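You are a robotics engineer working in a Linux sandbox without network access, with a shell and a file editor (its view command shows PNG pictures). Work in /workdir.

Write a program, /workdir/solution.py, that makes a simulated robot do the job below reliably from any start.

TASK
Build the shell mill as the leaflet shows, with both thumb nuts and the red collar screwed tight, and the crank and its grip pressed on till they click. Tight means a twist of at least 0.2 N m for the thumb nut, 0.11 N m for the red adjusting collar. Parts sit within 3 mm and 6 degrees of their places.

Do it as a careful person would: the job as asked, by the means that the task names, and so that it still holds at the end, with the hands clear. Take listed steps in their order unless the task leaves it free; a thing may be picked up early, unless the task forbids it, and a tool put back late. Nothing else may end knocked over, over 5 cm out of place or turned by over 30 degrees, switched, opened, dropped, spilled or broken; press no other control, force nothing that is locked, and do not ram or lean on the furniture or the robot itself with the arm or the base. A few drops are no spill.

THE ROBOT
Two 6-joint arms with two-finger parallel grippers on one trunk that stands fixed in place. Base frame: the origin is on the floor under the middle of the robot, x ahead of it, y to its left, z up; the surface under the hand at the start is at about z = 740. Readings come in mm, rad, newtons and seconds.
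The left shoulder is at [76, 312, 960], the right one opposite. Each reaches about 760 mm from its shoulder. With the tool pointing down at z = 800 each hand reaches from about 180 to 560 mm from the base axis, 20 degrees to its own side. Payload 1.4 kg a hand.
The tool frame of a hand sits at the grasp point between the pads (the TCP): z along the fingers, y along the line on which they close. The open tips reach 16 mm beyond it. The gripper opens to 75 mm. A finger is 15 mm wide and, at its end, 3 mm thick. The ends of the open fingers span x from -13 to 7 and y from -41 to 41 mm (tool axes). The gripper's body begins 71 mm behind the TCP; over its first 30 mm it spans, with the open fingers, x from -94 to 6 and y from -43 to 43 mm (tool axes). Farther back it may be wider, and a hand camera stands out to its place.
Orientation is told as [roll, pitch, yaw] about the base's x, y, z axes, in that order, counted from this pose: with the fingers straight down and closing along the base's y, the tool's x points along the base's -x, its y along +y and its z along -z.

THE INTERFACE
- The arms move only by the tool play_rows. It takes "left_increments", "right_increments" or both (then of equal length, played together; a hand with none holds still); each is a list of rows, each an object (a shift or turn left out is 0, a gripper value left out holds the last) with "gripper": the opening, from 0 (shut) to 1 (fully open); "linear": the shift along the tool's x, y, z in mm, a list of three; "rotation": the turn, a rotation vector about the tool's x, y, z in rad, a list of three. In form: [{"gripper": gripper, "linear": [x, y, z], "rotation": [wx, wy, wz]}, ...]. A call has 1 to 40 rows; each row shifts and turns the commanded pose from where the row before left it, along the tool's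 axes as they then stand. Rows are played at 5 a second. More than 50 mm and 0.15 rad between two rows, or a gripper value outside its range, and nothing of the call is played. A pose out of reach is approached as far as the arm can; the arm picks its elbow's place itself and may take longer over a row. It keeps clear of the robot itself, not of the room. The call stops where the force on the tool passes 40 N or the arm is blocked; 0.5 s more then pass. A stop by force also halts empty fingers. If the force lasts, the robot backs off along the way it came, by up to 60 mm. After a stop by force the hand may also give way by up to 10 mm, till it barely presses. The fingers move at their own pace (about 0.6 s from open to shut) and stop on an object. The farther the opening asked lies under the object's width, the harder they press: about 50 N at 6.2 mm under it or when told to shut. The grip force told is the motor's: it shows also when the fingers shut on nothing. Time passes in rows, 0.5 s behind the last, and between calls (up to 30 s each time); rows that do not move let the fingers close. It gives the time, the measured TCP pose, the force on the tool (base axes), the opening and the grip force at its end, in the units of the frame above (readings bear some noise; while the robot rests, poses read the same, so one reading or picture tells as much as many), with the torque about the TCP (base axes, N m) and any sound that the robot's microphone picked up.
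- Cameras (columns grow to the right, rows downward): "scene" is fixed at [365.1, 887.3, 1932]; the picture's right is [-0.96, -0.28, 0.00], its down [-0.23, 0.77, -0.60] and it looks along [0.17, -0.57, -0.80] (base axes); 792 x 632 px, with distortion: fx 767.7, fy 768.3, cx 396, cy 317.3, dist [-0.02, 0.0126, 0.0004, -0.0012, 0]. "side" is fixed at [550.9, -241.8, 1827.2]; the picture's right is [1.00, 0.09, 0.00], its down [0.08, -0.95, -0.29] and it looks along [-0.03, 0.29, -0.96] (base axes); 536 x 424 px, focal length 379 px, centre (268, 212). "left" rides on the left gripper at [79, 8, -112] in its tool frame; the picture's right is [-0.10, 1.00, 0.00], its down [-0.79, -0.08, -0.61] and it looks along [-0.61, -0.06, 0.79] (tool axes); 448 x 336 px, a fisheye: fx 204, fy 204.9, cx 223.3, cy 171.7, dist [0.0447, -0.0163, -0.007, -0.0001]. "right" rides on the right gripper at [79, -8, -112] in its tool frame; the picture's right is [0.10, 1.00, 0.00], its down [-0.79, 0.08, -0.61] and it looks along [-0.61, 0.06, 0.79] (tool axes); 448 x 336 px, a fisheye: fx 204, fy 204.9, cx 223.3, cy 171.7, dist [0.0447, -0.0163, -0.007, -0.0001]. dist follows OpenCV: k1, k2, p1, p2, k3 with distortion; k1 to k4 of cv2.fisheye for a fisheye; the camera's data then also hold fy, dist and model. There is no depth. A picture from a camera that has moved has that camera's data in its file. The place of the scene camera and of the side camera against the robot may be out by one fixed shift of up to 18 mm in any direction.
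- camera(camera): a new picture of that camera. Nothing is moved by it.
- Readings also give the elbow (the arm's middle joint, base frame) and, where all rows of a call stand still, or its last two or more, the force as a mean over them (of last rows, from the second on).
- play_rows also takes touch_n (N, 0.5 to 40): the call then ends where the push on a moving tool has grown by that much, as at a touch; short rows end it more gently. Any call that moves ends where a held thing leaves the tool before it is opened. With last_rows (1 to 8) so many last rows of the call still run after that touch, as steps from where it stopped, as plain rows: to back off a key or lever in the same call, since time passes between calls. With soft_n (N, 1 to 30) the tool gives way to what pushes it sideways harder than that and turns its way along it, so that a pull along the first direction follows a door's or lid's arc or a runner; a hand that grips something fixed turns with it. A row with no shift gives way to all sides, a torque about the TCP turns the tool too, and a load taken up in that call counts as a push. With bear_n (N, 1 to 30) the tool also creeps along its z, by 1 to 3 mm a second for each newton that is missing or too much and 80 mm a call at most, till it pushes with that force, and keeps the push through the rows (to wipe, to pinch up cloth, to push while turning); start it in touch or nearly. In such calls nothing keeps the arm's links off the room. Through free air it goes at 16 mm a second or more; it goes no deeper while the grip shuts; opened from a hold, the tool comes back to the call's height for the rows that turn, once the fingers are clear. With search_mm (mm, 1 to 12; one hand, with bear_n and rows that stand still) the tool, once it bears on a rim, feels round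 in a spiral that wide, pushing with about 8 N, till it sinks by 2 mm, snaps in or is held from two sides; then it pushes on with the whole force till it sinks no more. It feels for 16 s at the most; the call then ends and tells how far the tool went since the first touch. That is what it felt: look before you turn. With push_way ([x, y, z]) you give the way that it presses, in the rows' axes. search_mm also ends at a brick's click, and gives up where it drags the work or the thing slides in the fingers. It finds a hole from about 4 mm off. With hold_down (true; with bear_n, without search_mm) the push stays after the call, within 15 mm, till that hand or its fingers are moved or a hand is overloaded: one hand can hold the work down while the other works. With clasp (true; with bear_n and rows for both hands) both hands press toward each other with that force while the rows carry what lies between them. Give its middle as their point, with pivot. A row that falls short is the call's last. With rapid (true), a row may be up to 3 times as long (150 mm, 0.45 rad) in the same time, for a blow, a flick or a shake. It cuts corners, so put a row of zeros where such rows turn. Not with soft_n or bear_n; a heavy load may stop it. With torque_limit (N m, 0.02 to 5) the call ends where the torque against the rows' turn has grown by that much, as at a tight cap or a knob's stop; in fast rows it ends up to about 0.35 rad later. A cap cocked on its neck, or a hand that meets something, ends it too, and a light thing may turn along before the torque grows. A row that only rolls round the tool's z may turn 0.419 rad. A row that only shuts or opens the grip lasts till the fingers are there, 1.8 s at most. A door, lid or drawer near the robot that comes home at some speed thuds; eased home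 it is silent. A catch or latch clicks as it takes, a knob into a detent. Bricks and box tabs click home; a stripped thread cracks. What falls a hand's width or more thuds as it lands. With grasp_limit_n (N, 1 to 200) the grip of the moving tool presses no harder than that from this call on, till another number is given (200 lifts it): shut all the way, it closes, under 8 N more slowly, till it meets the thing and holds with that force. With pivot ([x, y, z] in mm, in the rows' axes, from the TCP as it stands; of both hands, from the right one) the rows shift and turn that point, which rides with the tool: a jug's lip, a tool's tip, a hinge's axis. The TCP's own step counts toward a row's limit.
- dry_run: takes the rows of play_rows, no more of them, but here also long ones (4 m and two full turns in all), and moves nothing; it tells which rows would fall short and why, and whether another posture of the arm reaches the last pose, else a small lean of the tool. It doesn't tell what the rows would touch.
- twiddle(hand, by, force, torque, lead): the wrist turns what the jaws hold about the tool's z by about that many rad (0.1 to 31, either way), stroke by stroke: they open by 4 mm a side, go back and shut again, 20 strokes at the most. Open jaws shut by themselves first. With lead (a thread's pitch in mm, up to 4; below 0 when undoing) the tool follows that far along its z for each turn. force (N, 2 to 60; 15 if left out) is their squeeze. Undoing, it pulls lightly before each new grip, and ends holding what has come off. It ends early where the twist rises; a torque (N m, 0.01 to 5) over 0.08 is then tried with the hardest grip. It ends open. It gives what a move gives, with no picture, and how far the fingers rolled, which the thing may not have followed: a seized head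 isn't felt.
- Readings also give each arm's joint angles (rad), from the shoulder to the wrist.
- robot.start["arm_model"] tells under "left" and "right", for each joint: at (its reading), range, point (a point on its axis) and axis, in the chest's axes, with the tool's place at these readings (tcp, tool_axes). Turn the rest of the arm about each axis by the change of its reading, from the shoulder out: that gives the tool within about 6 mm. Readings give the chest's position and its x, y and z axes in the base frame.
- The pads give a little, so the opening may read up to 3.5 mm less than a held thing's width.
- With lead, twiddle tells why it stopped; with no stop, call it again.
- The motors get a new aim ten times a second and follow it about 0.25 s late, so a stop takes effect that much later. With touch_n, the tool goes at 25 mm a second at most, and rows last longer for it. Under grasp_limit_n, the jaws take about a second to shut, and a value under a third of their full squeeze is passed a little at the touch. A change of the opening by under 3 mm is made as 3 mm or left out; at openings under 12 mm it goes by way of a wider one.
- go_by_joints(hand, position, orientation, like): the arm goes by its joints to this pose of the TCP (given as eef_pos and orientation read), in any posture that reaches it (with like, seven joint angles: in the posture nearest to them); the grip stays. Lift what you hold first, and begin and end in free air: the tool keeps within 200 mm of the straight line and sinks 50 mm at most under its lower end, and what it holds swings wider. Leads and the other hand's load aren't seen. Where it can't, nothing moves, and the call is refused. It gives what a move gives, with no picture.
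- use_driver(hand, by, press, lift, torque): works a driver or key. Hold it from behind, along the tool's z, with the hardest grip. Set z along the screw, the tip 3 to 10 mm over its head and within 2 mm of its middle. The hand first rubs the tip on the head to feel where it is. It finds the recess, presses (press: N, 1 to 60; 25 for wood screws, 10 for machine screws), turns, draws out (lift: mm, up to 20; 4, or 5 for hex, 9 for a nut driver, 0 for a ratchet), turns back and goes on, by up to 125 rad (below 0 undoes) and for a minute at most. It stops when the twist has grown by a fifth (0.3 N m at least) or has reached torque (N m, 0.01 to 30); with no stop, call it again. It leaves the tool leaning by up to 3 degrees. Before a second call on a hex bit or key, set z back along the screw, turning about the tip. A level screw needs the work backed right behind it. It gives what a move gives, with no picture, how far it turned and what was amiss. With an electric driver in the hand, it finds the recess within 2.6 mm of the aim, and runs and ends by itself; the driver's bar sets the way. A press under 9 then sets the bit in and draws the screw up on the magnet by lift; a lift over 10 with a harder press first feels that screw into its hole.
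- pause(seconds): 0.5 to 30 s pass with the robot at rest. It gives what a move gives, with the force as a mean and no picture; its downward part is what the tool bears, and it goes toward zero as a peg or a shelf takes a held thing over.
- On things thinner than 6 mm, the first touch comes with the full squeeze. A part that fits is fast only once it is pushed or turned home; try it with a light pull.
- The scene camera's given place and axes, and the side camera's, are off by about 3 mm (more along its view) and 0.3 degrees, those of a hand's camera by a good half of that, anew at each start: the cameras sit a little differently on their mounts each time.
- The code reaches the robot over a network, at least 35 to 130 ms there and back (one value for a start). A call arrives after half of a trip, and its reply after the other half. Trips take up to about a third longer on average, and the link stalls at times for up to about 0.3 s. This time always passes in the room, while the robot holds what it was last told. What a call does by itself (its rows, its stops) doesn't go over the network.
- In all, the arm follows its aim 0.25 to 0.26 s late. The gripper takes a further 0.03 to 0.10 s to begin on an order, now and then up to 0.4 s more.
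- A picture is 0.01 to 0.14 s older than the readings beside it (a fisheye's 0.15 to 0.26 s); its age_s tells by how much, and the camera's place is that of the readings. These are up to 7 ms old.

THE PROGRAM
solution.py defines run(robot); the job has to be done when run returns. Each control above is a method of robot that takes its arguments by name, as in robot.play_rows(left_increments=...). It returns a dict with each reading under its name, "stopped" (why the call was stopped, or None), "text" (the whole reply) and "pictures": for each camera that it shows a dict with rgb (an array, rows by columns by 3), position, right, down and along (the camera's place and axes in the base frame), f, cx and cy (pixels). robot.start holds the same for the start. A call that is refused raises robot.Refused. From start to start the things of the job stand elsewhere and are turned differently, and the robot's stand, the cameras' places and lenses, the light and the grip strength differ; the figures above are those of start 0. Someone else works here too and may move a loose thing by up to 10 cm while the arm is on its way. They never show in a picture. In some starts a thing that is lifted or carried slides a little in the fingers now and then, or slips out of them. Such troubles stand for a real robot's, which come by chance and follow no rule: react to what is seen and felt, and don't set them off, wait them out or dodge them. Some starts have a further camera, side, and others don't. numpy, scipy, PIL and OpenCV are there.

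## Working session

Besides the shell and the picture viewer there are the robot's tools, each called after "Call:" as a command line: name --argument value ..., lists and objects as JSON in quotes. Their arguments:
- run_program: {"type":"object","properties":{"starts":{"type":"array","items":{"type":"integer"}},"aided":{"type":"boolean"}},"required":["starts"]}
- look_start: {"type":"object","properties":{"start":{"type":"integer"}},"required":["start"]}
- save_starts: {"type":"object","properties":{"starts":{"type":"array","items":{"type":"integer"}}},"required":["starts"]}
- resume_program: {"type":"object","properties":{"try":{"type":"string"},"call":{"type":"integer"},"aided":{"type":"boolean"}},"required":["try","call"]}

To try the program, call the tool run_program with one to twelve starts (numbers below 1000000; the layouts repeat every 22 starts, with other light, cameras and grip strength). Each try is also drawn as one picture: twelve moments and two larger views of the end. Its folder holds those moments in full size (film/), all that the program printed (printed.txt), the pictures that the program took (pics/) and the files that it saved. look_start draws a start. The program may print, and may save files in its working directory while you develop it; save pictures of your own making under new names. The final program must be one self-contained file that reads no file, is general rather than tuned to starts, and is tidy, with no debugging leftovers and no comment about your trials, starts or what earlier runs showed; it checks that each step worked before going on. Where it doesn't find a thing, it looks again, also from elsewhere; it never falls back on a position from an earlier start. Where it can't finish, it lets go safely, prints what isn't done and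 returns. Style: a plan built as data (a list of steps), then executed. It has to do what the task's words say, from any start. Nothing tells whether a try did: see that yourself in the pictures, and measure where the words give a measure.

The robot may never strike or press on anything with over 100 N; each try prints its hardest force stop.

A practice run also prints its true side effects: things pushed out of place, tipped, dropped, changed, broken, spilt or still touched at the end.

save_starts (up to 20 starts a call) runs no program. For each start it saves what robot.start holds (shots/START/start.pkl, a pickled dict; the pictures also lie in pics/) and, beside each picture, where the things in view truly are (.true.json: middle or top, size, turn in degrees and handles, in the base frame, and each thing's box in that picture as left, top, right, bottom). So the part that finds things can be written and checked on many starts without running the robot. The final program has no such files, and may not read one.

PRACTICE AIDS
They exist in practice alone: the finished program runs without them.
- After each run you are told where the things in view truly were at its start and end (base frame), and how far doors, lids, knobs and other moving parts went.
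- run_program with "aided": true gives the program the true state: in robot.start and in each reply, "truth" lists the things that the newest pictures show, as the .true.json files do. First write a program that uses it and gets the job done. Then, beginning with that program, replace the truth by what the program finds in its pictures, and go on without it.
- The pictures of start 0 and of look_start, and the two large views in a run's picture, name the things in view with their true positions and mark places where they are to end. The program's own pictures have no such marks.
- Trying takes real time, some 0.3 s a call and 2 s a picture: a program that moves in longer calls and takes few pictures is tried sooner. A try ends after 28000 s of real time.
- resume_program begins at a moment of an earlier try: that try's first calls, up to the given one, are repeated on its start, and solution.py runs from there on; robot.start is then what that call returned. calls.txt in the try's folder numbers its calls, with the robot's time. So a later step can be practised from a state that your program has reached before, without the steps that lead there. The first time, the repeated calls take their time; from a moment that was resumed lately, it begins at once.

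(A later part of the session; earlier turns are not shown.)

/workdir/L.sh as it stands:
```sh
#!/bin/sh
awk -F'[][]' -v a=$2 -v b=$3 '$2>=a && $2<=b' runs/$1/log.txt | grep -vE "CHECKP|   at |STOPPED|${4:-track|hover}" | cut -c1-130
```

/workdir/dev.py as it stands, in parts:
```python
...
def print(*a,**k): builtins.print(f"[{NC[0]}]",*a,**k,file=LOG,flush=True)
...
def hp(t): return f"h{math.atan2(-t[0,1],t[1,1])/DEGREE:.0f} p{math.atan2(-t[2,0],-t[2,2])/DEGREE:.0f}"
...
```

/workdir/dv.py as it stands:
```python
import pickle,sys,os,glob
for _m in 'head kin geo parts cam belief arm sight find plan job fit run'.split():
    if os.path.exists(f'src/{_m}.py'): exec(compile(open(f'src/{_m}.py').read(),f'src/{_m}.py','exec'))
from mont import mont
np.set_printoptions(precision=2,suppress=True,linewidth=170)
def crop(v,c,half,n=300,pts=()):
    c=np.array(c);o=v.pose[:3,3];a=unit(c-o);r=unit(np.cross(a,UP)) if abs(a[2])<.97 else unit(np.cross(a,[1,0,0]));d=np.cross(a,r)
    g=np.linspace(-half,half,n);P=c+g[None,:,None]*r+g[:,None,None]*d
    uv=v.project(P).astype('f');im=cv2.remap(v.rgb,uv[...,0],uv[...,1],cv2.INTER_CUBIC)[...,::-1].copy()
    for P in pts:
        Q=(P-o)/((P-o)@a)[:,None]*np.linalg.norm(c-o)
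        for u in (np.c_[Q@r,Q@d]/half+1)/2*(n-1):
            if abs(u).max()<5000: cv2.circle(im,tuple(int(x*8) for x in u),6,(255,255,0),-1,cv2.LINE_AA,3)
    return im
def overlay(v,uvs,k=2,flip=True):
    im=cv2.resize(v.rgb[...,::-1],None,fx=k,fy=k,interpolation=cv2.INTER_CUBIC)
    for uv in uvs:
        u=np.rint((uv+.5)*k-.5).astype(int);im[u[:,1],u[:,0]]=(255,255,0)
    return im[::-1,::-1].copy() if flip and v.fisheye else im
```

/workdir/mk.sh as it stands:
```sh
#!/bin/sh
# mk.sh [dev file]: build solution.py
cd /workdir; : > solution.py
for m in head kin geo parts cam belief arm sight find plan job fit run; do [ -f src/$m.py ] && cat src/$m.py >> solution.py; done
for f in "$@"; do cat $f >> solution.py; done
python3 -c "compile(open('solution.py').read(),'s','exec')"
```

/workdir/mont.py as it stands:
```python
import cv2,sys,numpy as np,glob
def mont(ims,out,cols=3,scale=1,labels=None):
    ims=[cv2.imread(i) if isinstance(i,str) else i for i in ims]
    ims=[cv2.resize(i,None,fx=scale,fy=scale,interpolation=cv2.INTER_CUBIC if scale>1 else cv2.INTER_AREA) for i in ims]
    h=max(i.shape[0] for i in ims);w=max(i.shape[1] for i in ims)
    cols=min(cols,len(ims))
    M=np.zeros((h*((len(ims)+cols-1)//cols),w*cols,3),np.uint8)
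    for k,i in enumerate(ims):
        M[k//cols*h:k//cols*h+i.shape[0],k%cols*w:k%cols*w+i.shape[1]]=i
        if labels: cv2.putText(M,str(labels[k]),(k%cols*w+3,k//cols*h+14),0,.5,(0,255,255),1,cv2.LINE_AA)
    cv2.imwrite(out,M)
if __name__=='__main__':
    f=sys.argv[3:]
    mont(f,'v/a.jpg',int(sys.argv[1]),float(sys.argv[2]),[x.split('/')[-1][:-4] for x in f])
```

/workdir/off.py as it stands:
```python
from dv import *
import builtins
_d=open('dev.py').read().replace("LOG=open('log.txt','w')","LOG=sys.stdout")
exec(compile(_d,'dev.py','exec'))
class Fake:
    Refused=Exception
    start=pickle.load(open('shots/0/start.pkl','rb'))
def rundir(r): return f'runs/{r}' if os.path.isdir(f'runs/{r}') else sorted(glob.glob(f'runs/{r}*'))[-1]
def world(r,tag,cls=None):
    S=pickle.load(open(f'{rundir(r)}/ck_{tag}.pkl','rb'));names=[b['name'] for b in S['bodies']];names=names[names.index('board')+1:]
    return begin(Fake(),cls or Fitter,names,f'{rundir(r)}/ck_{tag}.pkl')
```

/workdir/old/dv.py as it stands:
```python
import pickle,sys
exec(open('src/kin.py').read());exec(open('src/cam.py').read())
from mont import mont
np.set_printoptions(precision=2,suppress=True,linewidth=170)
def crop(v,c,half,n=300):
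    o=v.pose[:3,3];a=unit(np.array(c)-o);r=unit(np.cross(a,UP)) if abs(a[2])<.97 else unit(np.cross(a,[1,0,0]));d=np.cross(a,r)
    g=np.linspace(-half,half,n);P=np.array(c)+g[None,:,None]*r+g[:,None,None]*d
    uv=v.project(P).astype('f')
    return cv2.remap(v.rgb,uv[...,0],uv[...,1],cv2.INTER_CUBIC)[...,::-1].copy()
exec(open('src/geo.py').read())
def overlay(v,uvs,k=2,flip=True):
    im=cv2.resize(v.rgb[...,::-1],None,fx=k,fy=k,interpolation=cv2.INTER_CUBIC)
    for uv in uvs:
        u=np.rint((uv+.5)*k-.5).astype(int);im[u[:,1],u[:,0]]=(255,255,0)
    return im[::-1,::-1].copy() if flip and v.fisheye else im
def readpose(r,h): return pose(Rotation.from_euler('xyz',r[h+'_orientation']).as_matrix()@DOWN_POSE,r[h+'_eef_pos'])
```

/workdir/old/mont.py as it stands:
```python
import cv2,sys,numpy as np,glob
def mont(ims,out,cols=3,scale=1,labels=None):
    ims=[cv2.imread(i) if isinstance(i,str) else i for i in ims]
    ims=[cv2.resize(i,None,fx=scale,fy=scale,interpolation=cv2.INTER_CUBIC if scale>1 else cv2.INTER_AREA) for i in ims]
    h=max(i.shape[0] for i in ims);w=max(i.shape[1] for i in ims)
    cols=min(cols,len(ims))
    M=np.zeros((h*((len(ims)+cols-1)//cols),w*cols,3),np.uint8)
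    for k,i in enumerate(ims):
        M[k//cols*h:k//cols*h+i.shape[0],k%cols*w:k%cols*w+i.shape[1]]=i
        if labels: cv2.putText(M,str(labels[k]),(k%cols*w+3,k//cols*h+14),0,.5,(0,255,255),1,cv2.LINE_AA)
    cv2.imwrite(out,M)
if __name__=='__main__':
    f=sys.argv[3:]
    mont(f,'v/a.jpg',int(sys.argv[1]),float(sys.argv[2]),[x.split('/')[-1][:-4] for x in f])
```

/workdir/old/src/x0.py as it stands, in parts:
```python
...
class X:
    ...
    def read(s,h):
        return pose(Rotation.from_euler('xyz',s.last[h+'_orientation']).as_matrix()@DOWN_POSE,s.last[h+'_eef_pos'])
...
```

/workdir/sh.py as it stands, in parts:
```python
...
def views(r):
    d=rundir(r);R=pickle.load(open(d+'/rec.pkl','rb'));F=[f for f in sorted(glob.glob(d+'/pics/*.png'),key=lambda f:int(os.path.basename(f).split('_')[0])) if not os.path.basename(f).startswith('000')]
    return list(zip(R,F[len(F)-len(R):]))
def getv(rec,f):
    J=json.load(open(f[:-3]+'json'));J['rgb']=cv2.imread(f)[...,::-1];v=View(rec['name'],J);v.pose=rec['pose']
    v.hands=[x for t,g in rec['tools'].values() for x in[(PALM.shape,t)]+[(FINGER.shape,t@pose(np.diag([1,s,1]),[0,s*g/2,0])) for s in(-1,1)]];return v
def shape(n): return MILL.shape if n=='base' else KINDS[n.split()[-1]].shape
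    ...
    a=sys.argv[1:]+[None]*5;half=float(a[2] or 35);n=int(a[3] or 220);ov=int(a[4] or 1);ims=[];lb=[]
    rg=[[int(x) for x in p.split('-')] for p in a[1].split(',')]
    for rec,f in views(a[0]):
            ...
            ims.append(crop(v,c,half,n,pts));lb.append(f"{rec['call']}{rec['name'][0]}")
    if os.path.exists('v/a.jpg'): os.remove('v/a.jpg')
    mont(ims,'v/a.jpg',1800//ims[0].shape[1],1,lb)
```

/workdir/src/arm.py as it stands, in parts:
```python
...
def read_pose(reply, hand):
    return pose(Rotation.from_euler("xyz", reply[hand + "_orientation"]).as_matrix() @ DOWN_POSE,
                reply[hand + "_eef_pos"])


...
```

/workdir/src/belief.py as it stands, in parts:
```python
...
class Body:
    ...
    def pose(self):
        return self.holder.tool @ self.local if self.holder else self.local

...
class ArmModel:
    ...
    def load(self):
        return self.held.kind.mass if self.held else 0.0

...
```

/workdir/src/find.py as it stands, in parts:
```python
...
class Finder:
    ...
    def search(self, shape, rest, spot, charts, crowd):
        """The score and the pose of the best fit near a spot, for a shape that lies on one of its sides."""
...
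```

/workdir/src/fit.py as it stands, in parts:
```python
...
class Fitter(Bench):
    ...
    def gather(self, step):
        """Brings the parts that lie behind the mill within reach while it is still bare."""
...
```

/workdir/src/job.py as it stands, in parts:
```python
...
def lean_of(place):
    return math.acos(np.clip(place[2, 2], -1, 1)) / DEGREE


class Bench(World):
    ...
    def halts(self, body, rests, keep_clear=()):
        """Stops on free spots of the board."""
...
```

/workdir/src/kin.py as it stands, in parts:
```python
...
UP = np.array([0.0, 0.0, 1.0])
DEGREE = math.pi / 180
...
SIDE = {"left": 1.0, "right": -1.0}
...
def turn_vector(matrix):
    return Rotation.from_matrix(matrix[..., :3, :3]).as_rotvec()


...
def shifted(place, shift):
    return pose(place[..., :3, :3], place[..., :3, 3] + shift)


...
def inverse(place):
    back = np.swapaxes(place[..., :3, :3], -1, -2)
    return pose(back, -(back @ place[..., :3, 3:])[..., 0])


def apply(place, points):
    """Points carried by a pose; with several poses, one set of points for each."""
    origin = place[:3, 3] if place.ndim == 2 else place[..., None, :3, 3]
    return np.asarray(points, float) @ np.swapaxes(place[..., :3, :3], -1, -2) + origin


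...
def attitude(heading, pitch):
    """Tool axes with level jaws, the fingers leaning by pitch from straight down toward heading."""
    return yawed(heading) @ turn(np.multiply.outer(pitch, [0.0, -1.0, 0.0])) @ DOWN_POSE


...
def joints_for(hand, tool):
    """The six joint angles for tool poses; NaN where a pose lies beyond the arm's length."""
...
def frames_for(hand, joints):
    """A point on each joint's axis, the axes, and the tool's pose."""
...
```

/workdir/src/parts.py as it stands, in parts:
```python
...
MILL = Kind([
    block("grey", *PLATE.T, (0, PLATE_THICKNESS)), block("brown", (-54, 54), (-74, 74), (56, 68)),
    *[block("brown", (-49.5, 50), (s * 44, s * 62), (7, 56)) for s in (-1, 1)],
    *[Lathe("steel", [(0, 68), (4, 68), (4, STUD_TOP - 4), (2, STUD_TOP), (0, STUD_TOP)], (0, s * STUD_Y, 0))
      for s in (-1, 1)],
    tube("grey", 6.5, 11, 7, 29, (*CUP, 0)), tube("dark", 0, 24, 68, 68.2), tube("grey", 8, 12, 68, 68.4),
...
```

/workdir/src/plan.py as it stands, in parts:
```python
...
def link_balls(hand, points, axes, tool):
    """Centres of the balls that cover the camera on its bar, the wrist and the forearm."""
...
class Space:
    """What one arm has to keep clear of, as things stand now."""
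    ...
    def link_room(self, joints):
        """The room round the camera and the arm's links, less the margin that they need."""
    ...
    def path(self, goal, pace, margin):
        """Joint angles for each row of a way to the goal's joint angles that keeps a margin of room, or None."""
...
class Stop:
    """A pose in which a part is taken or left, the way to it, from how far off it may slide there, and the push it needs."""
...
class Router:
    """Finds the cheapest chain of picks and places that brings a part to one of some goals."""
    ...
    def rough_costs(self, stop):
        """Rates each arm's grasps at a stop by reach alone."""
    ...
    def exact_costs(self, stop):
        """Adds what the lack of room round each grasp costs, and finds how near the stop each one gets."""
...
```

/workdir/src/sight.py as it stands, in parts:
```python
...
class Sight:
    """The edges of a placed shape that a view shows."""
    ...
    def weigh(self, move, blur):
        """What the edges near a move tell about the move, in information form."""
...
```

```bash
cd /workdir && python3 sh.py 030_start15 1198-1200,1221-1226 26 200 2 grip; python3 - <<'E'
import json,glob
for s in range(22):
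    out=[]
    for f in glob.glob(f'shots/{s}/pics/*.true.json'):
        d=json.load(open(f))
        for t in d['things']:
            if (t.get('tilt',0)>3) and (t['name'],t['tilt']) not in [(o[0],o[1]) for o in out]: out.append((t['name'],t['tilt'],t['centre']))
    print(s,out)
print([t['name'] for t in d['things']])
E
```

```text
0 []
1 [('feed worm', 90, [623.0, -152.0, 751.0]), ('thumb nut', 18, [260.0, 62.0, 749.0])]
2 [('green hopper', 14, [656.0, -415.0, 766.0])]
3 [('thumb nut', 19, [311.0, 4.0, 749.0])]
4 [('cone burr', 23, [401.0, 500.0, 758.0]), ('green hopper', 14, [656.0, -318.0, 766.0])]
5 []
6 []
7 [('feed worm', 90, [290.0, -226.0, 751.0]), ('burr housing', 11, [416.0, 359.0, 762.0])]
8 [('thumb nut', 18, [600.0, 208.0, 749.0])]
9 [('cone burr', 27, [263.0, 155.0, 759.0]), ('red adjusting collar', 20, [382.0, 401.0, 757.0])]
10 [('cone burr', 17, [522.0, 506.0, 757.0]), ('thumb nut', 45, [262.0, 19.0, 751.0])]
11 [('cone burr', 26, [262.0, 99.0, 758.0]), ('thumb nut', 46, [262.0, -134.0, 751.0])]
12 [('orange sweeper', 90, [657.0, -174.0, 749.0])]
13 [('green hopper', 17, [554.0, -451.0, 767.0]), ('thumb nut', 19, [311.0, 74.0, 749.0])]
14 []
15 [('orange sweeper', 16, [652.0, -301.0, 752.0]), ('green hopper', 19, [580.0, -499.0, 767.0])]
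16 [('thumb nut', 90, [256.0, 10.0, 753.0])]
17 [('mill bridge', 10, [508.0, 349.0, 757.0]), ('thumb nut', 39, [311.0, 90.0, 751.0])]
18 [('brass foot bush', 77, [301.0, 152.0, 750.0])]
19 [('cone burr', 21, [308.0, 233.0, 757.0])]
20 [('finger guard', 14, [541.0, 502.0, 754.0]), ('thumb nut', 19, [261.0, 25.0, 749.0])]
21 [('ring burr', 22, [315.0, -262.0, 761.0]), ('mill bridge', 10, [466.0, 502.0, 757.0]), ('red adjusting collar', 28, [314.0, 297.0, 758.0])]
['meal drawer', 'brass foot bush', 'mill spindle', 'orange sweeper', 'cone burr', 'feed worm', 'burr housing', 'ring burr', 'green hopper', 'finger guard', 'mill bridge', 'white top bush', 'burr brush', 'thumb nut', 'thumb nut', 'red adjusting collar']Traceback (most recent call last):
  File "/workdir/sh.py", line 19, in <module>
    c=apply(T[fo],shape(fo).middle) if fo in T else apply(T['base'],eval(fo))
                                                                    ~~~~^^^^
  File "<string>", line 1, in <module>
NameError: name 'grip' is not defined
```

View /workdir/v/a.jpg

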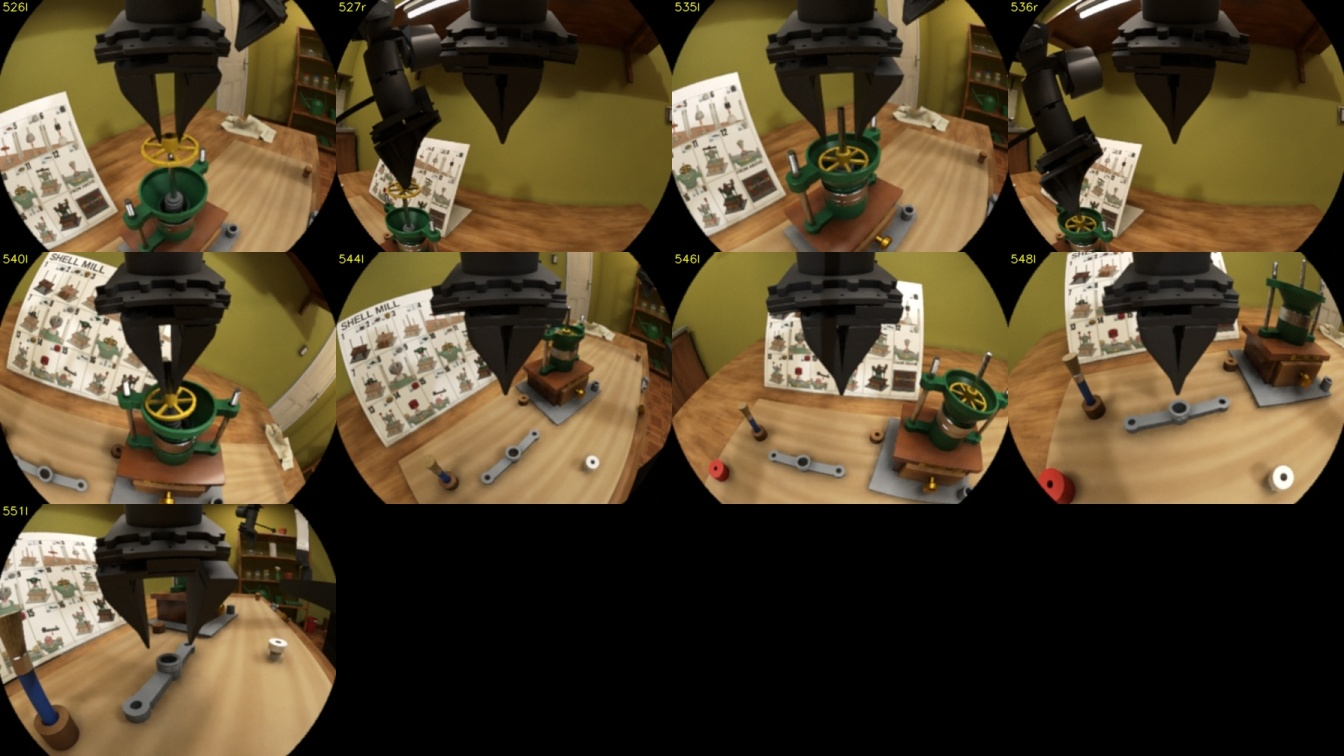

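```bash
cd /workdir && python3 - <<'E'
s=open('sh.py').read()
s=s.replace("c=apply(T[fo],shape(fo).middle) if fo in T else apply(T['base'],eval(fo))","c=apply(T[fo],shape(fo).middle) if fo in T else c if fo[0].isalpha() else apply(T['base'],eval(fo))")
s=s.replace("    rg=[[int","    if os.path.exists('v/a.jpg'): os.remove('v/a.jpg')\n    rg=[[int")
open('sh.py','w').write(s)
E
python3 sh.py 030_start15 1198-1200,1221-1226 26 200 2 grip
```

```text
(no output)
```

View /workdir/v/a.jpg

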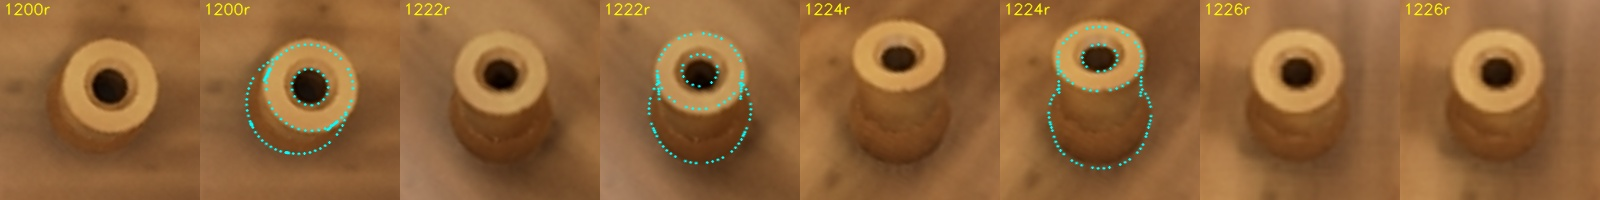

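```bash
cd /workdir && ./L.sh 030_start16 755 800 | cut -c1-200; grep -n "TEXT" runs/030_start16/log.txt | cut -c1-260 | tail -8; cat > t1.py <<'E'
from off import *
import glob
for f in sorted(glob.glob('runs/030_start16/ck_f*.pkl')):
    tag=f.split('ck_')[1][:-4]
    if int(tag[1:])<760: continue
    w=world('030_start16',tag)
    a=max(w.arms.values(),key=lambda a:abs(a.joints-a.home).max())
    P,A,T=frames_for(a.name,a.motors)
    builtins.print(tag,a.name,a.motors,hp(T),'tcp',T[:3,3].round(),'gap',a.gap,'elbow',P[2].round(),'w',P[3].round(),P[4].round(),'cam',apply(T,[84,0,-118]).round(),'room',Space(w,a).link_room(a.joints[None]),'stand',a.error['stand'])
E
python3 t1.py
```

```text
[755]   height 17 1.0 [-1.48 -0.38 -0.25] 1248.5
[757]    piece 0.04 27.3 [-1.8   3.1  -0.43]
[760]   height 18 0.68 [-0.8  -0.45 -1.12] 1257.4
[763]   seated [  0.04  58.35 170.55] [-0.13  0.14  0.  ] 0.5
[766]   confirm right nut 0.31
[766]   route right nut cost 7.8 n 1 checked 2
[766]   move left (0, 0, 9.5) from [-249.   60.    4.] h-177 p2 to [  0. -58. 178.] h-20 p90 short 0.0 cpu 0.3
[769] TEXT left hand out of reach, approached as far as the arm can: row 30 (row 30: the arm would meet the robot's body; short by
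[769] Setback: left hand out of reach, approached as far as the arm can: row 30 (row 30: the arm would meet the robot's body; shor
[773]   confirm right nut 0.34
[773]   route right nut cost 7.1 n 1 checked 2
[773]   move left (0, 0, 9.5) from [-249.   60.    4.] h-176 p1 to [  0. -58. 178.] h-20 p90 short 0.0 cpu 0.3
[776] TEXT left hand out of reach, approached as far as the arm can: row 29 (row 29: the arm would meet the robot's body; short by
[776] Setback: left hand out of reach, approached as far as the arm can: row 29 (row 29: the arm would meet the robot's body; shor
[780]   confirm right nut 0.39
[780]   route right nut cost 6.9 n 1 checked 2
[780]   move left (0, 0, 9.5) from [-249.   60.    4.] h-177 p1 to [  0. -58. 178.] h-10 p90 short 0.0 cpu 0.3
[783] TEXT left hand out of reach, approached as far as the arm can: row 29 (row 29: the arm would meet the robot's body; short by
[783] Setback: left hand out of reach, approached as far as the arm can: row 29 (row 29: the arm would meet the robot's body; shor
[787]   confirm right nut 0.39
[787]   route right nut cost 7.6 n 1 checked 2
[787]   move left (0, 0, 9.5) from [-249.   61.    4.] h-176 p1 to [  0. -58. 178.] h-10 p90 short 0.0 cpu 0.3
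[790] TEXT left hand out of reach, approached as far as the arm can: row 29 (row 29: the arm would meet the robot's body; short by
[790] Setback: left hand out of reach, approached as far as the arm can: row 29 (row 29: the arm would meet the robot's body; shor
[794]   confirm right nut 0.42
[794]   route right nut cost 1.6 n 1 checked 2
[794]   move right (0, 0, 9.5) from [-249.   60.    4.] h-176 p1 to [  0. -58. 178.] h30 p90 short 0.0 cpu 0.3
[796] TEXT right hand out of reach, approached as far as the arm can: row 14 (row 14: the arm would meet the robot's body; short b
[796] Setback: right hand out of reach, approached as far as the arm can: row 14 (row 14: the arm would meet the robot's body; sho
423:[769] TEXT left hand out of reach, approached as far as the arm can: row 30 (row 30: the arm would meet the robot's body; short by 14.0 mm and 0.07 rad)
430:[776] TEXT left hand out of reach, approached as far as the arm can: row 29 (row 29: the arm would meet the robot's body; short by 7.0 mm and 0.035 rad)
437:[783] TEXT left hand out of reach, approached as far as the arm can: row 29 (row 29: the arm would meet the robot's body; short by 3.0 mm and 0.017 rad)
444:[790] TEXT left hand out of reach, approached as far as the arm can: row 29 (row 29: the arm would meet the robot's body; short by 6.0 mm and 0.035 rad)
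451:[796] TEXT right hand out of reach, approached as far as the arm can: row 14 (row 14: the arm would meet the robot's body; short by 3.0 mm and 0.087 rad)
458:[805] TEXT left hand out of reach, approached as far as the arm can: row 27 (row 27: the arm would meet the robot's body; short by 5.0 mm and 0.017 rad)
465:[812] TEXT left hand out of reach, approached as far as the arm can: row 28 (row 28: the arm would meet the robot's body; short by 13.0 mm and 0.07 rad)
472:[818] TEXT right hand out of reach, approached as far as the arm can: row 30 (row 30: the arm would meet the robot's body; short by 3.0 mm and 0.087 rad)
f769 left [ 1.12  0.57  1.81  0.86  1.6  -1.91] h-174 p0 tcp [260.  -9. 807.] gap 43.3 elbow [ 130.  153. 1182.] w [ 222.  -38. 1046.] [219. -31. 972.] cam [346. -12. 923.] room [53.9] stand [  5.4  -19.21  -3.59]
f776 left [ 1.1   0.57  1.83  0.85  1.59 -1.88] h-171 p1 tcp [262.  -2. 804.] gap 41.2 elbow [ 133.  156. 1183.] w [ 228.  -32. 1044.] [224. -26. 971.] cam [349.  -0. 920.] room [55.11] stand [  5.39 -19.21  -3.59]
f783 left [ 1.12  0.57  1.81  0.87  1.59 -1.9 ] h-174 p1 tcp [256.  -8. 807.] gap 42.4 elbow [ 130.  154. 1182.] w [ 222.  -38. 1047.] [218. -31. 973.] cam [344. -11. 922.] room [53.61] stand [  5.39 -19.21  -3.58]
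f790 left [ 1.11  0.56  1.83  0.85  1.6  -1.89] h-172 p0 tcp [263.  -3. 806.] gap 42.4 elbow [ 131.  157. 1184.] w [ 225.  -32. 1045.] [222. -26. 971.] cam [348.  -3. 923.] room [54.82] stand [  5.4  -19.21  -3.59]
f796 right [ 1.13  0.59  1.75  0.71  1.56 -1.11] h128 p3 tcp [260.  34. 811.] gap 41.1 elbow [ 131. -150. 1180.] w [ 224.   47. 1052.] [227.  54. 979.] cam [308. -42. 924.] room [57.] stand [  2.85 -24.    -1.27]
f805 left [ 1.07  0.43  2.03  0.62  1.54 -1.91] h-171 p0 tcp [264.  -1. 809.] gap 41.2 elbow [ 122.  187. 1200.] w [ 218.    9. 1049.] [220.   5. 975.] cam [347.  21. 926.] room [57.19] stand [  5.4  -19.21  -3.59]
f812 left [ 1.08  0.43  2.04  0.61  1.55 -1.93] h-173 p-0 tcp [264.  -2. 807.] gap 42.4 elbow [ 121.  185. 1200.] w [ 215.    9. 1046.] [218.   5. 973.] cam [345.  17. 925.] room [54.22] stand [  5.4  -19.21  -3.59]
f818 right [ 1.12  0.57  1.8   0.83  1.71 -1.13] h129 p-9 tcp [266. -17. 816.] gap 41.7 elbow [ 131. -153. 1182.] w [ 223.   40. 1048.] [222.  36. 974.] cam [307. -67. 945.] room [60.13] stand [  2.43 -23.19  -1.31]
```

```bash
cd /workdir && cat > exp7.py <<'E'
def run(robot):
    out=open('log.txt','w')
    for hand in ('left',):
        T0=read_pose(robot.start,hand)
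        for h,p in ((-170,0),(-90,0),(0,0),(-60,50),(-90,80)):
          for z in (755,810,880,950):
            res=[]
            for y in (-60,0,40,80,120,160,220):
                A=pose(attitude(-1.0,0.3),(360,y,z+30))
                B=pose(attitude(h*DEGREE,p*DEGREE),(350,y,z))
                rows=[];cur=T0
                for g in [A,B]+[shifted(B,np.array([-5.*k,0,0])) for k in range(1,39)]:
                    s=inverse(cur)@g;cur=g;rows.append({'linear':s[:3,3].tolist(),'rotation':turn_vector(s).tolist()})
                r=robot.dry_run(**{hand+'_increments':rows})
                print(h,p,z,y,r['text'].replace('\n',' | '),file=out,flush=True)
E
./mk.sh exp7.py; python3 - <<'E'
import cv2
a=cv2.imread('/workdir/shots/16/pics/000_scene.png');cv2.imwrite('/workdir/v/a.jpg',a)
E
```

```text
(no output)
```

Call:
run_program --starts '[16]' --aided true

```text
start 16: the program ran to its end; ended at 7 s after 140 calls; force stops 0; side effects: none; picture: runs/031_start16/film.png
truly, at the start (base frame, mm): meal drawer middle [575.0, -224.0, 771.0], turned -4.0 degrees; brass foot bush middle [567.0, 89.0, 759.0], turned 43.0 degrees; mill spindle middle [530.0, 95.0, 822.0], turned -90.0 degrees; orange sweeper middle [301.0, -322.0, 755.0], turned 94.0 degrees; cone burr middle [460.0, 197.0, 761.0], turned -138.0 degrees; feed worm middle [437.0, -346.0, 761.0], turned -136.0 degrees; burr housing middle [540.0, 210.0, 765.0], turned -90.0 degrees; ring burr middle [305.0, -425.0, 762.0], turned -174.0 degrees; green hopper middle [544.0, -407.0, 769.0], turned 135.0 degrees; finger guard middle [329.0, 234.0, 756.0], turned 10.0 degrees; mill bridge middle [429.0, 386.0, 759.0], turned -18.0 degrees; white top bush middle [467.0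, 95.0, 760.0], turned 59.0 degrees; burr brush middle [490.0, 320.0, 794.0], turned -90.0 degrees; thumb nut middle [368.0, 23.0, 756.0], turned 54.0 degrees; thumb nut middle [256.0, 10.0, 753.0], turned -86.0 degrees; red adjusting collar middle [571.0, 323.0, 760.0], turned 41.0 degrees
truly, at the end (base frame, mm): meal drawer middle [575.0, -224.0, 771.0], turned -4.0 degrees; brass foot bush middle [567.0, 89.0, 759.0], turned 43.0 degrees; mill spindle middle [530.0, 95.0, 822.0], turned -90.0 degrees; orange sweeper middle [301.0, -322.0, 755.0], turned 94.0 degrees; cone burr middle [460.0, 197.0, 761.0], turned -138.0 degrees; feed worm middle [437.0, -346.0, 761.0], turned -136.0 degrees; burr housing middle [540.0, 210.0, 765.0], turned -90.0 degrees; ring burr middle [305.0, -425.0, 762.0], turned -174.0 degrees; green hopper middle [544.0, -407.0, 769.0], turned 135.0 degrees; finger guard middle [329.0, 234.0, 756.0], turned 10.0 degrees; mill bridge middle [429.0, 386.0, 759.0], turned -18.0 degrees; white top bush middle [467.0, 95.0, 760.0], turned 59.0 degrees; burr brush middle [490.0, 320.0, 794.0], turned -90.0 degrees; thumb nut middle [368.0, 23.0, 756.0], turned 54.0 degrees; thumb nut middle [256.0, 10.0, 753.0], turned -86.0 degrees; red adjusting collar middle [571.0, 323.0, 760.0], turned 41.0 degrees
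```

View /workdir/v/a.jpg

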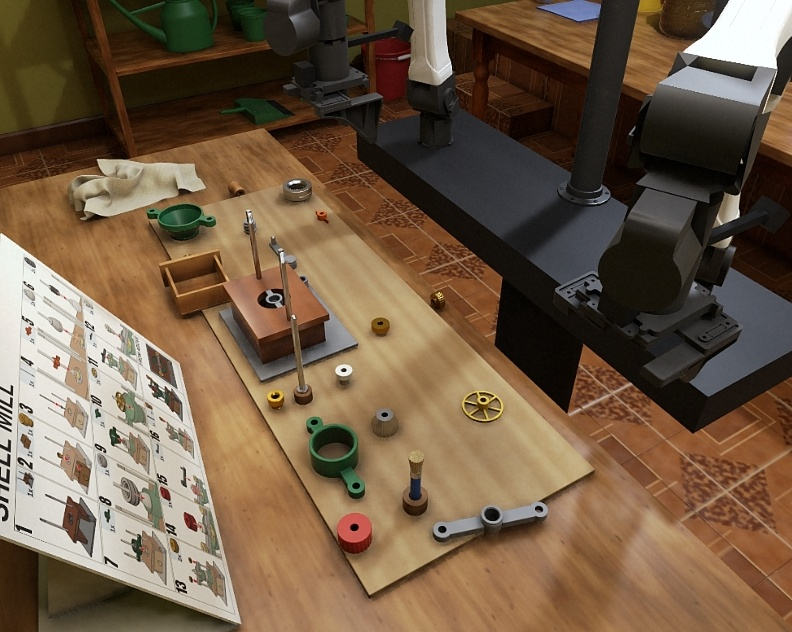

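```bash
cd /workdir && sed -n '2p;9p;40p' runs/031_start16/log.txt | cut -c1-600; cat > t1.py <<'E'
from dv import *
import re
for l in open('runs/031_start16/log.txt'):
    h,p,z,y=map(int,l.split()[:4])
    m=re.search(r"row (\d+): the arm would meet the robot's body; short by ([\d.]+)",l)
    if not m: continue
    k=int(m.group(1))-1
    if k<1: print(h,p,z,y,'at once');continue
    T=pose(attitude(h*DEGREE,p*DEGREE),(350-5*k,y,z));j=joints_for('left',T);P,A,_=frames_for('left',j)
    B=link_balls('left',P,A,T)
    print(h,p,z,y,'x',350-5*k,'w',P[3].round(),P[4].round(),'cam',B[3].round(),'motor',B[6].round())
E
python3 t1.py | head -70
```

```text
-170 0 755 0 left hand would fall short: row 20, 21, 22, 23, 24, 25, 26, 27, 28, 29, 30, 31, 32, 33, 34, 35, 36, 37, 38, 39, 40 (row 20: the arm would meet the robot's body; short by 8.0 mm and 0.0 rad; no clear posture reaches the last pose from here)
-170 0 810 0 left hand would fall short: row 22, 23, 24, 25, 26, 27, 28, 29, 30, 31, 32, 33, 34, 35, 36, 37, 38, 39, 40 (row 22: the arm would meet the robot's body; short by 4.0 mm and 0.0 rad; no clear posture reaches the last pose from here)
-90 0 810 120 left hand would fall short: row 28, 29, 30, 31, 32, 33, 34, 35, 36, 37, 38, 39, 40 (row 28: the arm would meet the robot's body; short by 4.0 mm and 0.0 rad; no clear posture reaches the last pose from here)
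-170 0 755 0 x 255 w [212.  -8. 995.] [212.  -8. 921.] cam [339.   7. 873.] motor [234. -52. 921.]
-170 0 810 0 x 245 w [ 202.   -8. 1050.] [202.  -8. 976.] cam [329.   7. 928.] motor [223. -53. 976.]
-90 0 755 0 x 215 w [215. -44. 995.] [215. -44. 921.] cam [223.  84. 873.] motor [236. -90. 921.]
-90 0 755 40 x 215 w [215.  -4. 995.] [215.  -4. 921.] cam [223. 124. 873.] motor [238. -49. 921.]
-90 0 755 80 x 215 w [215.  36. 995.] [215.  36. 921.] cam [223. 164. 873.] motor [240.  -7. 921.]
-90 0 755 120 x 215 w [215.  76. 995.] [215.  76. 921.] cam [223. 204. 873.] motor [243.  35. 921.]
-90 0 755 160 x 215 w [215. 116. 995.] [215. 116. 921.] cam [223. 244. 873.] motor [247.  78. 921.]
-90 0 755 220 x 215 w [215. 176. 995.] [215. 176. 921.] cam [223. 304. 873.] motor [254. 145. 921.]
-90 0 810 40 x 215 w [ 215.   -4. 1050.] [215.  -4. 976.] cam [223. 124. 928.] motor [238. -49. 976.]
-90 0 810 80 x 215 w [ 215.   36. 1050.] [215.  36. 976.] cam [223. 164. 928.] motor [240.  -7. 976.]
-90 0 810 120 x 215 w [ 215.   76. 1050.] [215.  76. 976.] cam [223. 204. 928.] motor [243.  35. 976.]
-90 0 810 160 x 215 w [ 215.  116. 1050.] [215. 116. 976.] cam [223. 244. 928.] motor [247.  78. 976.]
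-90 0 810 220 x 215 w [ 215.  176. 1050.] [215. 176. 976.] cam [223. 304. 928.] motor [254. 145. 976.]
0 0 755 -60 x 175 w [219. -60. 995.] [219. -60. 921.] cam [ 91. -52. 873.] motor [ 239. -106.  921.]
0 0 755 0 x 165 w [209.   0. 995.] [209.   0. 921.] cam [ 81.   8. 873.] motor [231. -45. 921.]
0 0 755 40 x 165 w [209.  40. 995.] [209.  40. 921.] cam [ 81.  48. 873.] motor [234.  -3. 921.]
0 0 755 80 x 160 w [204.  80. 995.] [204.  80. 921.] cam [ 76.  88. 873.] motor [231.  38. 921.]
0 0 755 120 x 160 w [204. 120. 995.] [204. 120. 921.] cam [ 76. 128. 873.] motor [235.  81. 921.]
0 0 755 160 x 160 w [204. 160. 995.] [204. 160. 921.] cam [ 76. 168. 873.] motor [240. 125. 921.]
0 0 755 220 x 190 w [234. 220. 995.] [234. 220. 921.] cam [106. 228. 873.] motor [279. 199. 921.]
0 0 810 0 x 160 w [ 204.   -0. 1050.] [204.  -0. 976.] cam [ 76.   8. 928.] motor [226. -45. 976.]
0 0 810 40 x 160 w [ 204.   40. 1050.] [204.  40. 976.] cam [ 76.  48. 928.] motor [228.  -4. 976.]
0 0 810 80 x 160 w [ 204.   80. 1050.] [204.  80. 976.] cam [ 76.  88. 928.] motor [231.  38. 976.]
0 0 810 120 x 160 w [ 204.  120. 1050.] [204. 120. 976.] cam [ 76. 128. 928.] motor [235.  81. 976.]
0 0 810 160 x 160 w [ 204.  160. 1050.] [204. 160. 976.] cam [ 76. 168. 928.] motor [240. 125. 976.]
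0 0 810 220 x 160 w [ 204.  220. 1050.] [204. 220. 976.] cam [ 76. 228. 928.] motor [248. 196. 976.]
-60 50 755 -60 x 230 w [158.  78. 943.] [180.  26. 896.] cam [165.  69. 767.] motor [193.  -4. 934.]
-60 50 755 0 x 230 w [153. 135. 943.] [180.  86. 896.] cam [165. 129. 767.] motor [196.  58. 934.]
-60 50 755 40 x 230 w [148. 172. 943.] [180. 126. 896.] cam [165. 169. 767.] motor [199.  99. 934.]
-60 50 755 80 x 230 w [143. 208. 944.] [180. 166. 896.] cam [165. 209. 767.] motor [202. 142. 934.]
-60 50 755 120 x 230 w [137. 240. 945.] [180. 206. 896.] cam [165. 249. 767.] motor [207. 185. 933.]
-60 50 810 0 x 235 w [157. 135. 998.] [185.  86. 951.] cam [170. 129. 822.] motor [202.  58. 989.]
-60 50 810 40 x 235 w [152. 172. 998.] [185. 126. 951.] cam [170. 169. 822.] motor [204. 100. 989.]
-60 50 810 80 x 235 w [147. 207. 999.] [185. 166. 951.] cam [170. 209. 822.] motor [208. 142. 988.]
-60 50 810 120 x 235 w [ 142.  239. 1000.] [185. 206. 951.] cam [170. 249. 822.] motor [212. 186. 988.]
-60 50 810 160 x 235 w [ 138.  266. 1004.] [185. 246. 951.] cam [170. 289. 822.] motor [219. 232. 985.]
-60 50 810 220 x 235 w [ 150.  304. 1016.] [185. 306. 951.] cam [170. 349. 822.] motor [229. 308. 975.]
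-60 50 880 80 x 165 w [  94.  218. 1068.] [ 115.  166. 1021.] cam [100. 209. 892.] motor [ 128.  136. 1059.]
-60 50 880 120 x 170 w [  90.  254. 1068.] [ 120.  206. 1021.] cam [105. 249. 892.] motor [ 138.  179. 1059.]
-60 50 880 160 x 170 w [  79.  283. 1070.] [ 120.  246. 1021.] cam [105. 289. 892.] motor [ 145.  224. 1058.]
-60 50 880 220 x 170 w [  88.  303. 1087.] [ 120.  306. 1021.] cam [105. 349. 892.] motor [ 165.  310. 1043.]
-60 50 950 120 x 185 w [ 100.  250. 1138.] [ 135.  206. 1091.] cam [120. 249. 962.] motor [ 156.  181. 1129.]
-60 50 950 160 x 195 w [ 100.  275. 1141.] [ 145.  246. 1091.] cam [130. 289. 962.] motor [ 174.  227. 1127.]
-60 50 950 220 x 170 w [  88.  303. 1157.] [ 120.  306. 1091.] cam [105. 349. 962.] motor [ 165.  310. 1113.]
-90 80 755 120 x 230 w [185. 283. 885.] [230. 276. 827.] cam [238. 251. 693.] motor [269. 271. 858.]
-90 80 755 160 x 215 w [252. 320. 891.] [215. 316. 827.] cam [223. 291. 693.] motor [258. 321. 802.]
-90 80 810 120 x 215 w [167. 283. 938.] [215. 276. 882.] cam [223. 251. 748.] motor [252. 270. 915.]
-90 80 810 160 x 215 w [252. 320. 946.] [215. 316. 882.] cam [223. 291. 748.] motor [258. 321. 857.]
-90 80 880 0 x 160 w [119. 216. 968.] [160. 156. 952.] cam [168. 131. 818.] motor [ 166.  148. 1001.]
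```

```bash
cd /workdir && cat > t1.py <<'E'
from off import *
w=world('030_start15','f1200');b=w.parts['grip'];w.setbacks=0
builtins.print(b.middle,apply(inverse(w.mill.pose),b.middle),[round(lean_of(r)) for r in b.kind.rests])
R=Router(w,b);start=Stop(b.pose,UP*32)
def show(st,n):
    R.rough_costs(st);R.exact_costs(st);c=R.costs[st];T=st.place@R.grasps.tools
    for s in (0,1):
        ok=np.isfinite(c[s]);ps=sorted({round(math.atan2(-t[2,0],-t[2,2])/DEGREE) for t in T[ok] if abs(t[2,1])<.05})
        builtins.print(n,s,ok.sum(),ps[:1],ps[-1:],c[s].min())
show(start,'start')
H=w.halts(b,b.kind.rests)
for h in H[::37]: show(h,(h.place[:3,3].round(),round(lean_of(h.place))))
E
python3 t1.py
```

```text
[ 345.72 -549.31  756.82] [-199.47 -502.44    7.82] [0, 81, 180]
start 0 0 [] [] inf
start 1 192 [-30] [50] 4.176771372341975e-05
(array([ 344., -464.,  749.]), 0) 0 0 [] [] inf
(array([ 344., -464.,  749.]), 0) 1 453 [-50] [60] 3.788589572760347e-05
(array([ 392., -389.,  759.]), 81) 0 0 [] [] inf
(array([ 392., -389.,  759.]), 81) 1 66 [-46] [56] 0.5909023305769923
(array([ 333., -371.,  759.]), 81) 0 0 [] [] inf
(array([ 333., -371.,  759.]), 81) 1 62 [-41] [51] 0.5823673398300159
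(array([ 564., -463.,  783.]), 180) 0 0 [] [] inf
(array([ 564., -463.,  783.]), 180) 1 76 [-30] [50] 1.000235601078828
(array([ 357., -276.,  759.]), 81) 0 0 [] [] inf
(array([ 357., -276.,  759.]), 81) 1 35 [-39] [56] 0.46362837734126416
```

```bash
cd /workdir && cp -r src old/src_030 && cat > t1.py <<'E'
from sh import *
for r in ('030_start10','030_start3','030_start15','030_start21'):
    out=[]
    for rec,f in views(r)[8::3]:
        if rec['name'] not in SIDE: continue
        v=getv(rec,f);T=rec['things']
        s=Sight(v,MILL.shape,T['base'],v.hands+[(shape(j),q) for j,q in T.items() if j!='base'])
        if len(s.uv)>150:
            s.gather(np.zeros(6),4.);s.weigh(np.zeros(6),.6);out.append((rec['call'],len(s.uv),s.support))
    o=np.array(out);print(r,len(o),np.percentile(o[:,2],[0,5,25,50,75,100]).round(2),[(int(c),int(n),round(s,2)) for c,n,s in o if s<.35][:25])
E
python3 t1.py; ls runs | grep start12
```

```text
030_start10 69 [0.   0.   0.17 0.49 0.59 0.69] [(546, 662, np.float64(0.17)), (553, 362, np.float64(0.13)), (561, 236, np.float64(0.06)), (568, 260, np.float64(0.01)), (574, 236, np.float64(0.06)), (583, 257, np.float64(0.0)), (589, 244, np.float64(0.06)), (598, 258, np.float64(0.0)), (606, 361, np.float64(0.12)), (618, 321, np.float64(0.15)), (627, 222, np.float64(0.0)), (639, 232, np.float64(0.0)), (654, 231, np.float64(0.01)), (670, 197, np.float64(0.0)), (681, 509, np.float64(0.19)), (691, 600, np.float64(0.26)), (722, 263, np.float64(0.03)), (734, 275, np.float64(0.01)), (761, 498, np.float64(0.09)), (776, 255, np.float64(0.05))]
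030_start3 76 [0.35 0.47 0.53 0.59 0.64 0.77] []
030_start15 77 [0.32 0.39 0.47 0.54 0.63 0.78] [(427, 351, np.float64(0.32))]
030_start21 78 [0.43 0.46 0.51 0.57 0.62 0.76] []
013_start12
028_start12
```

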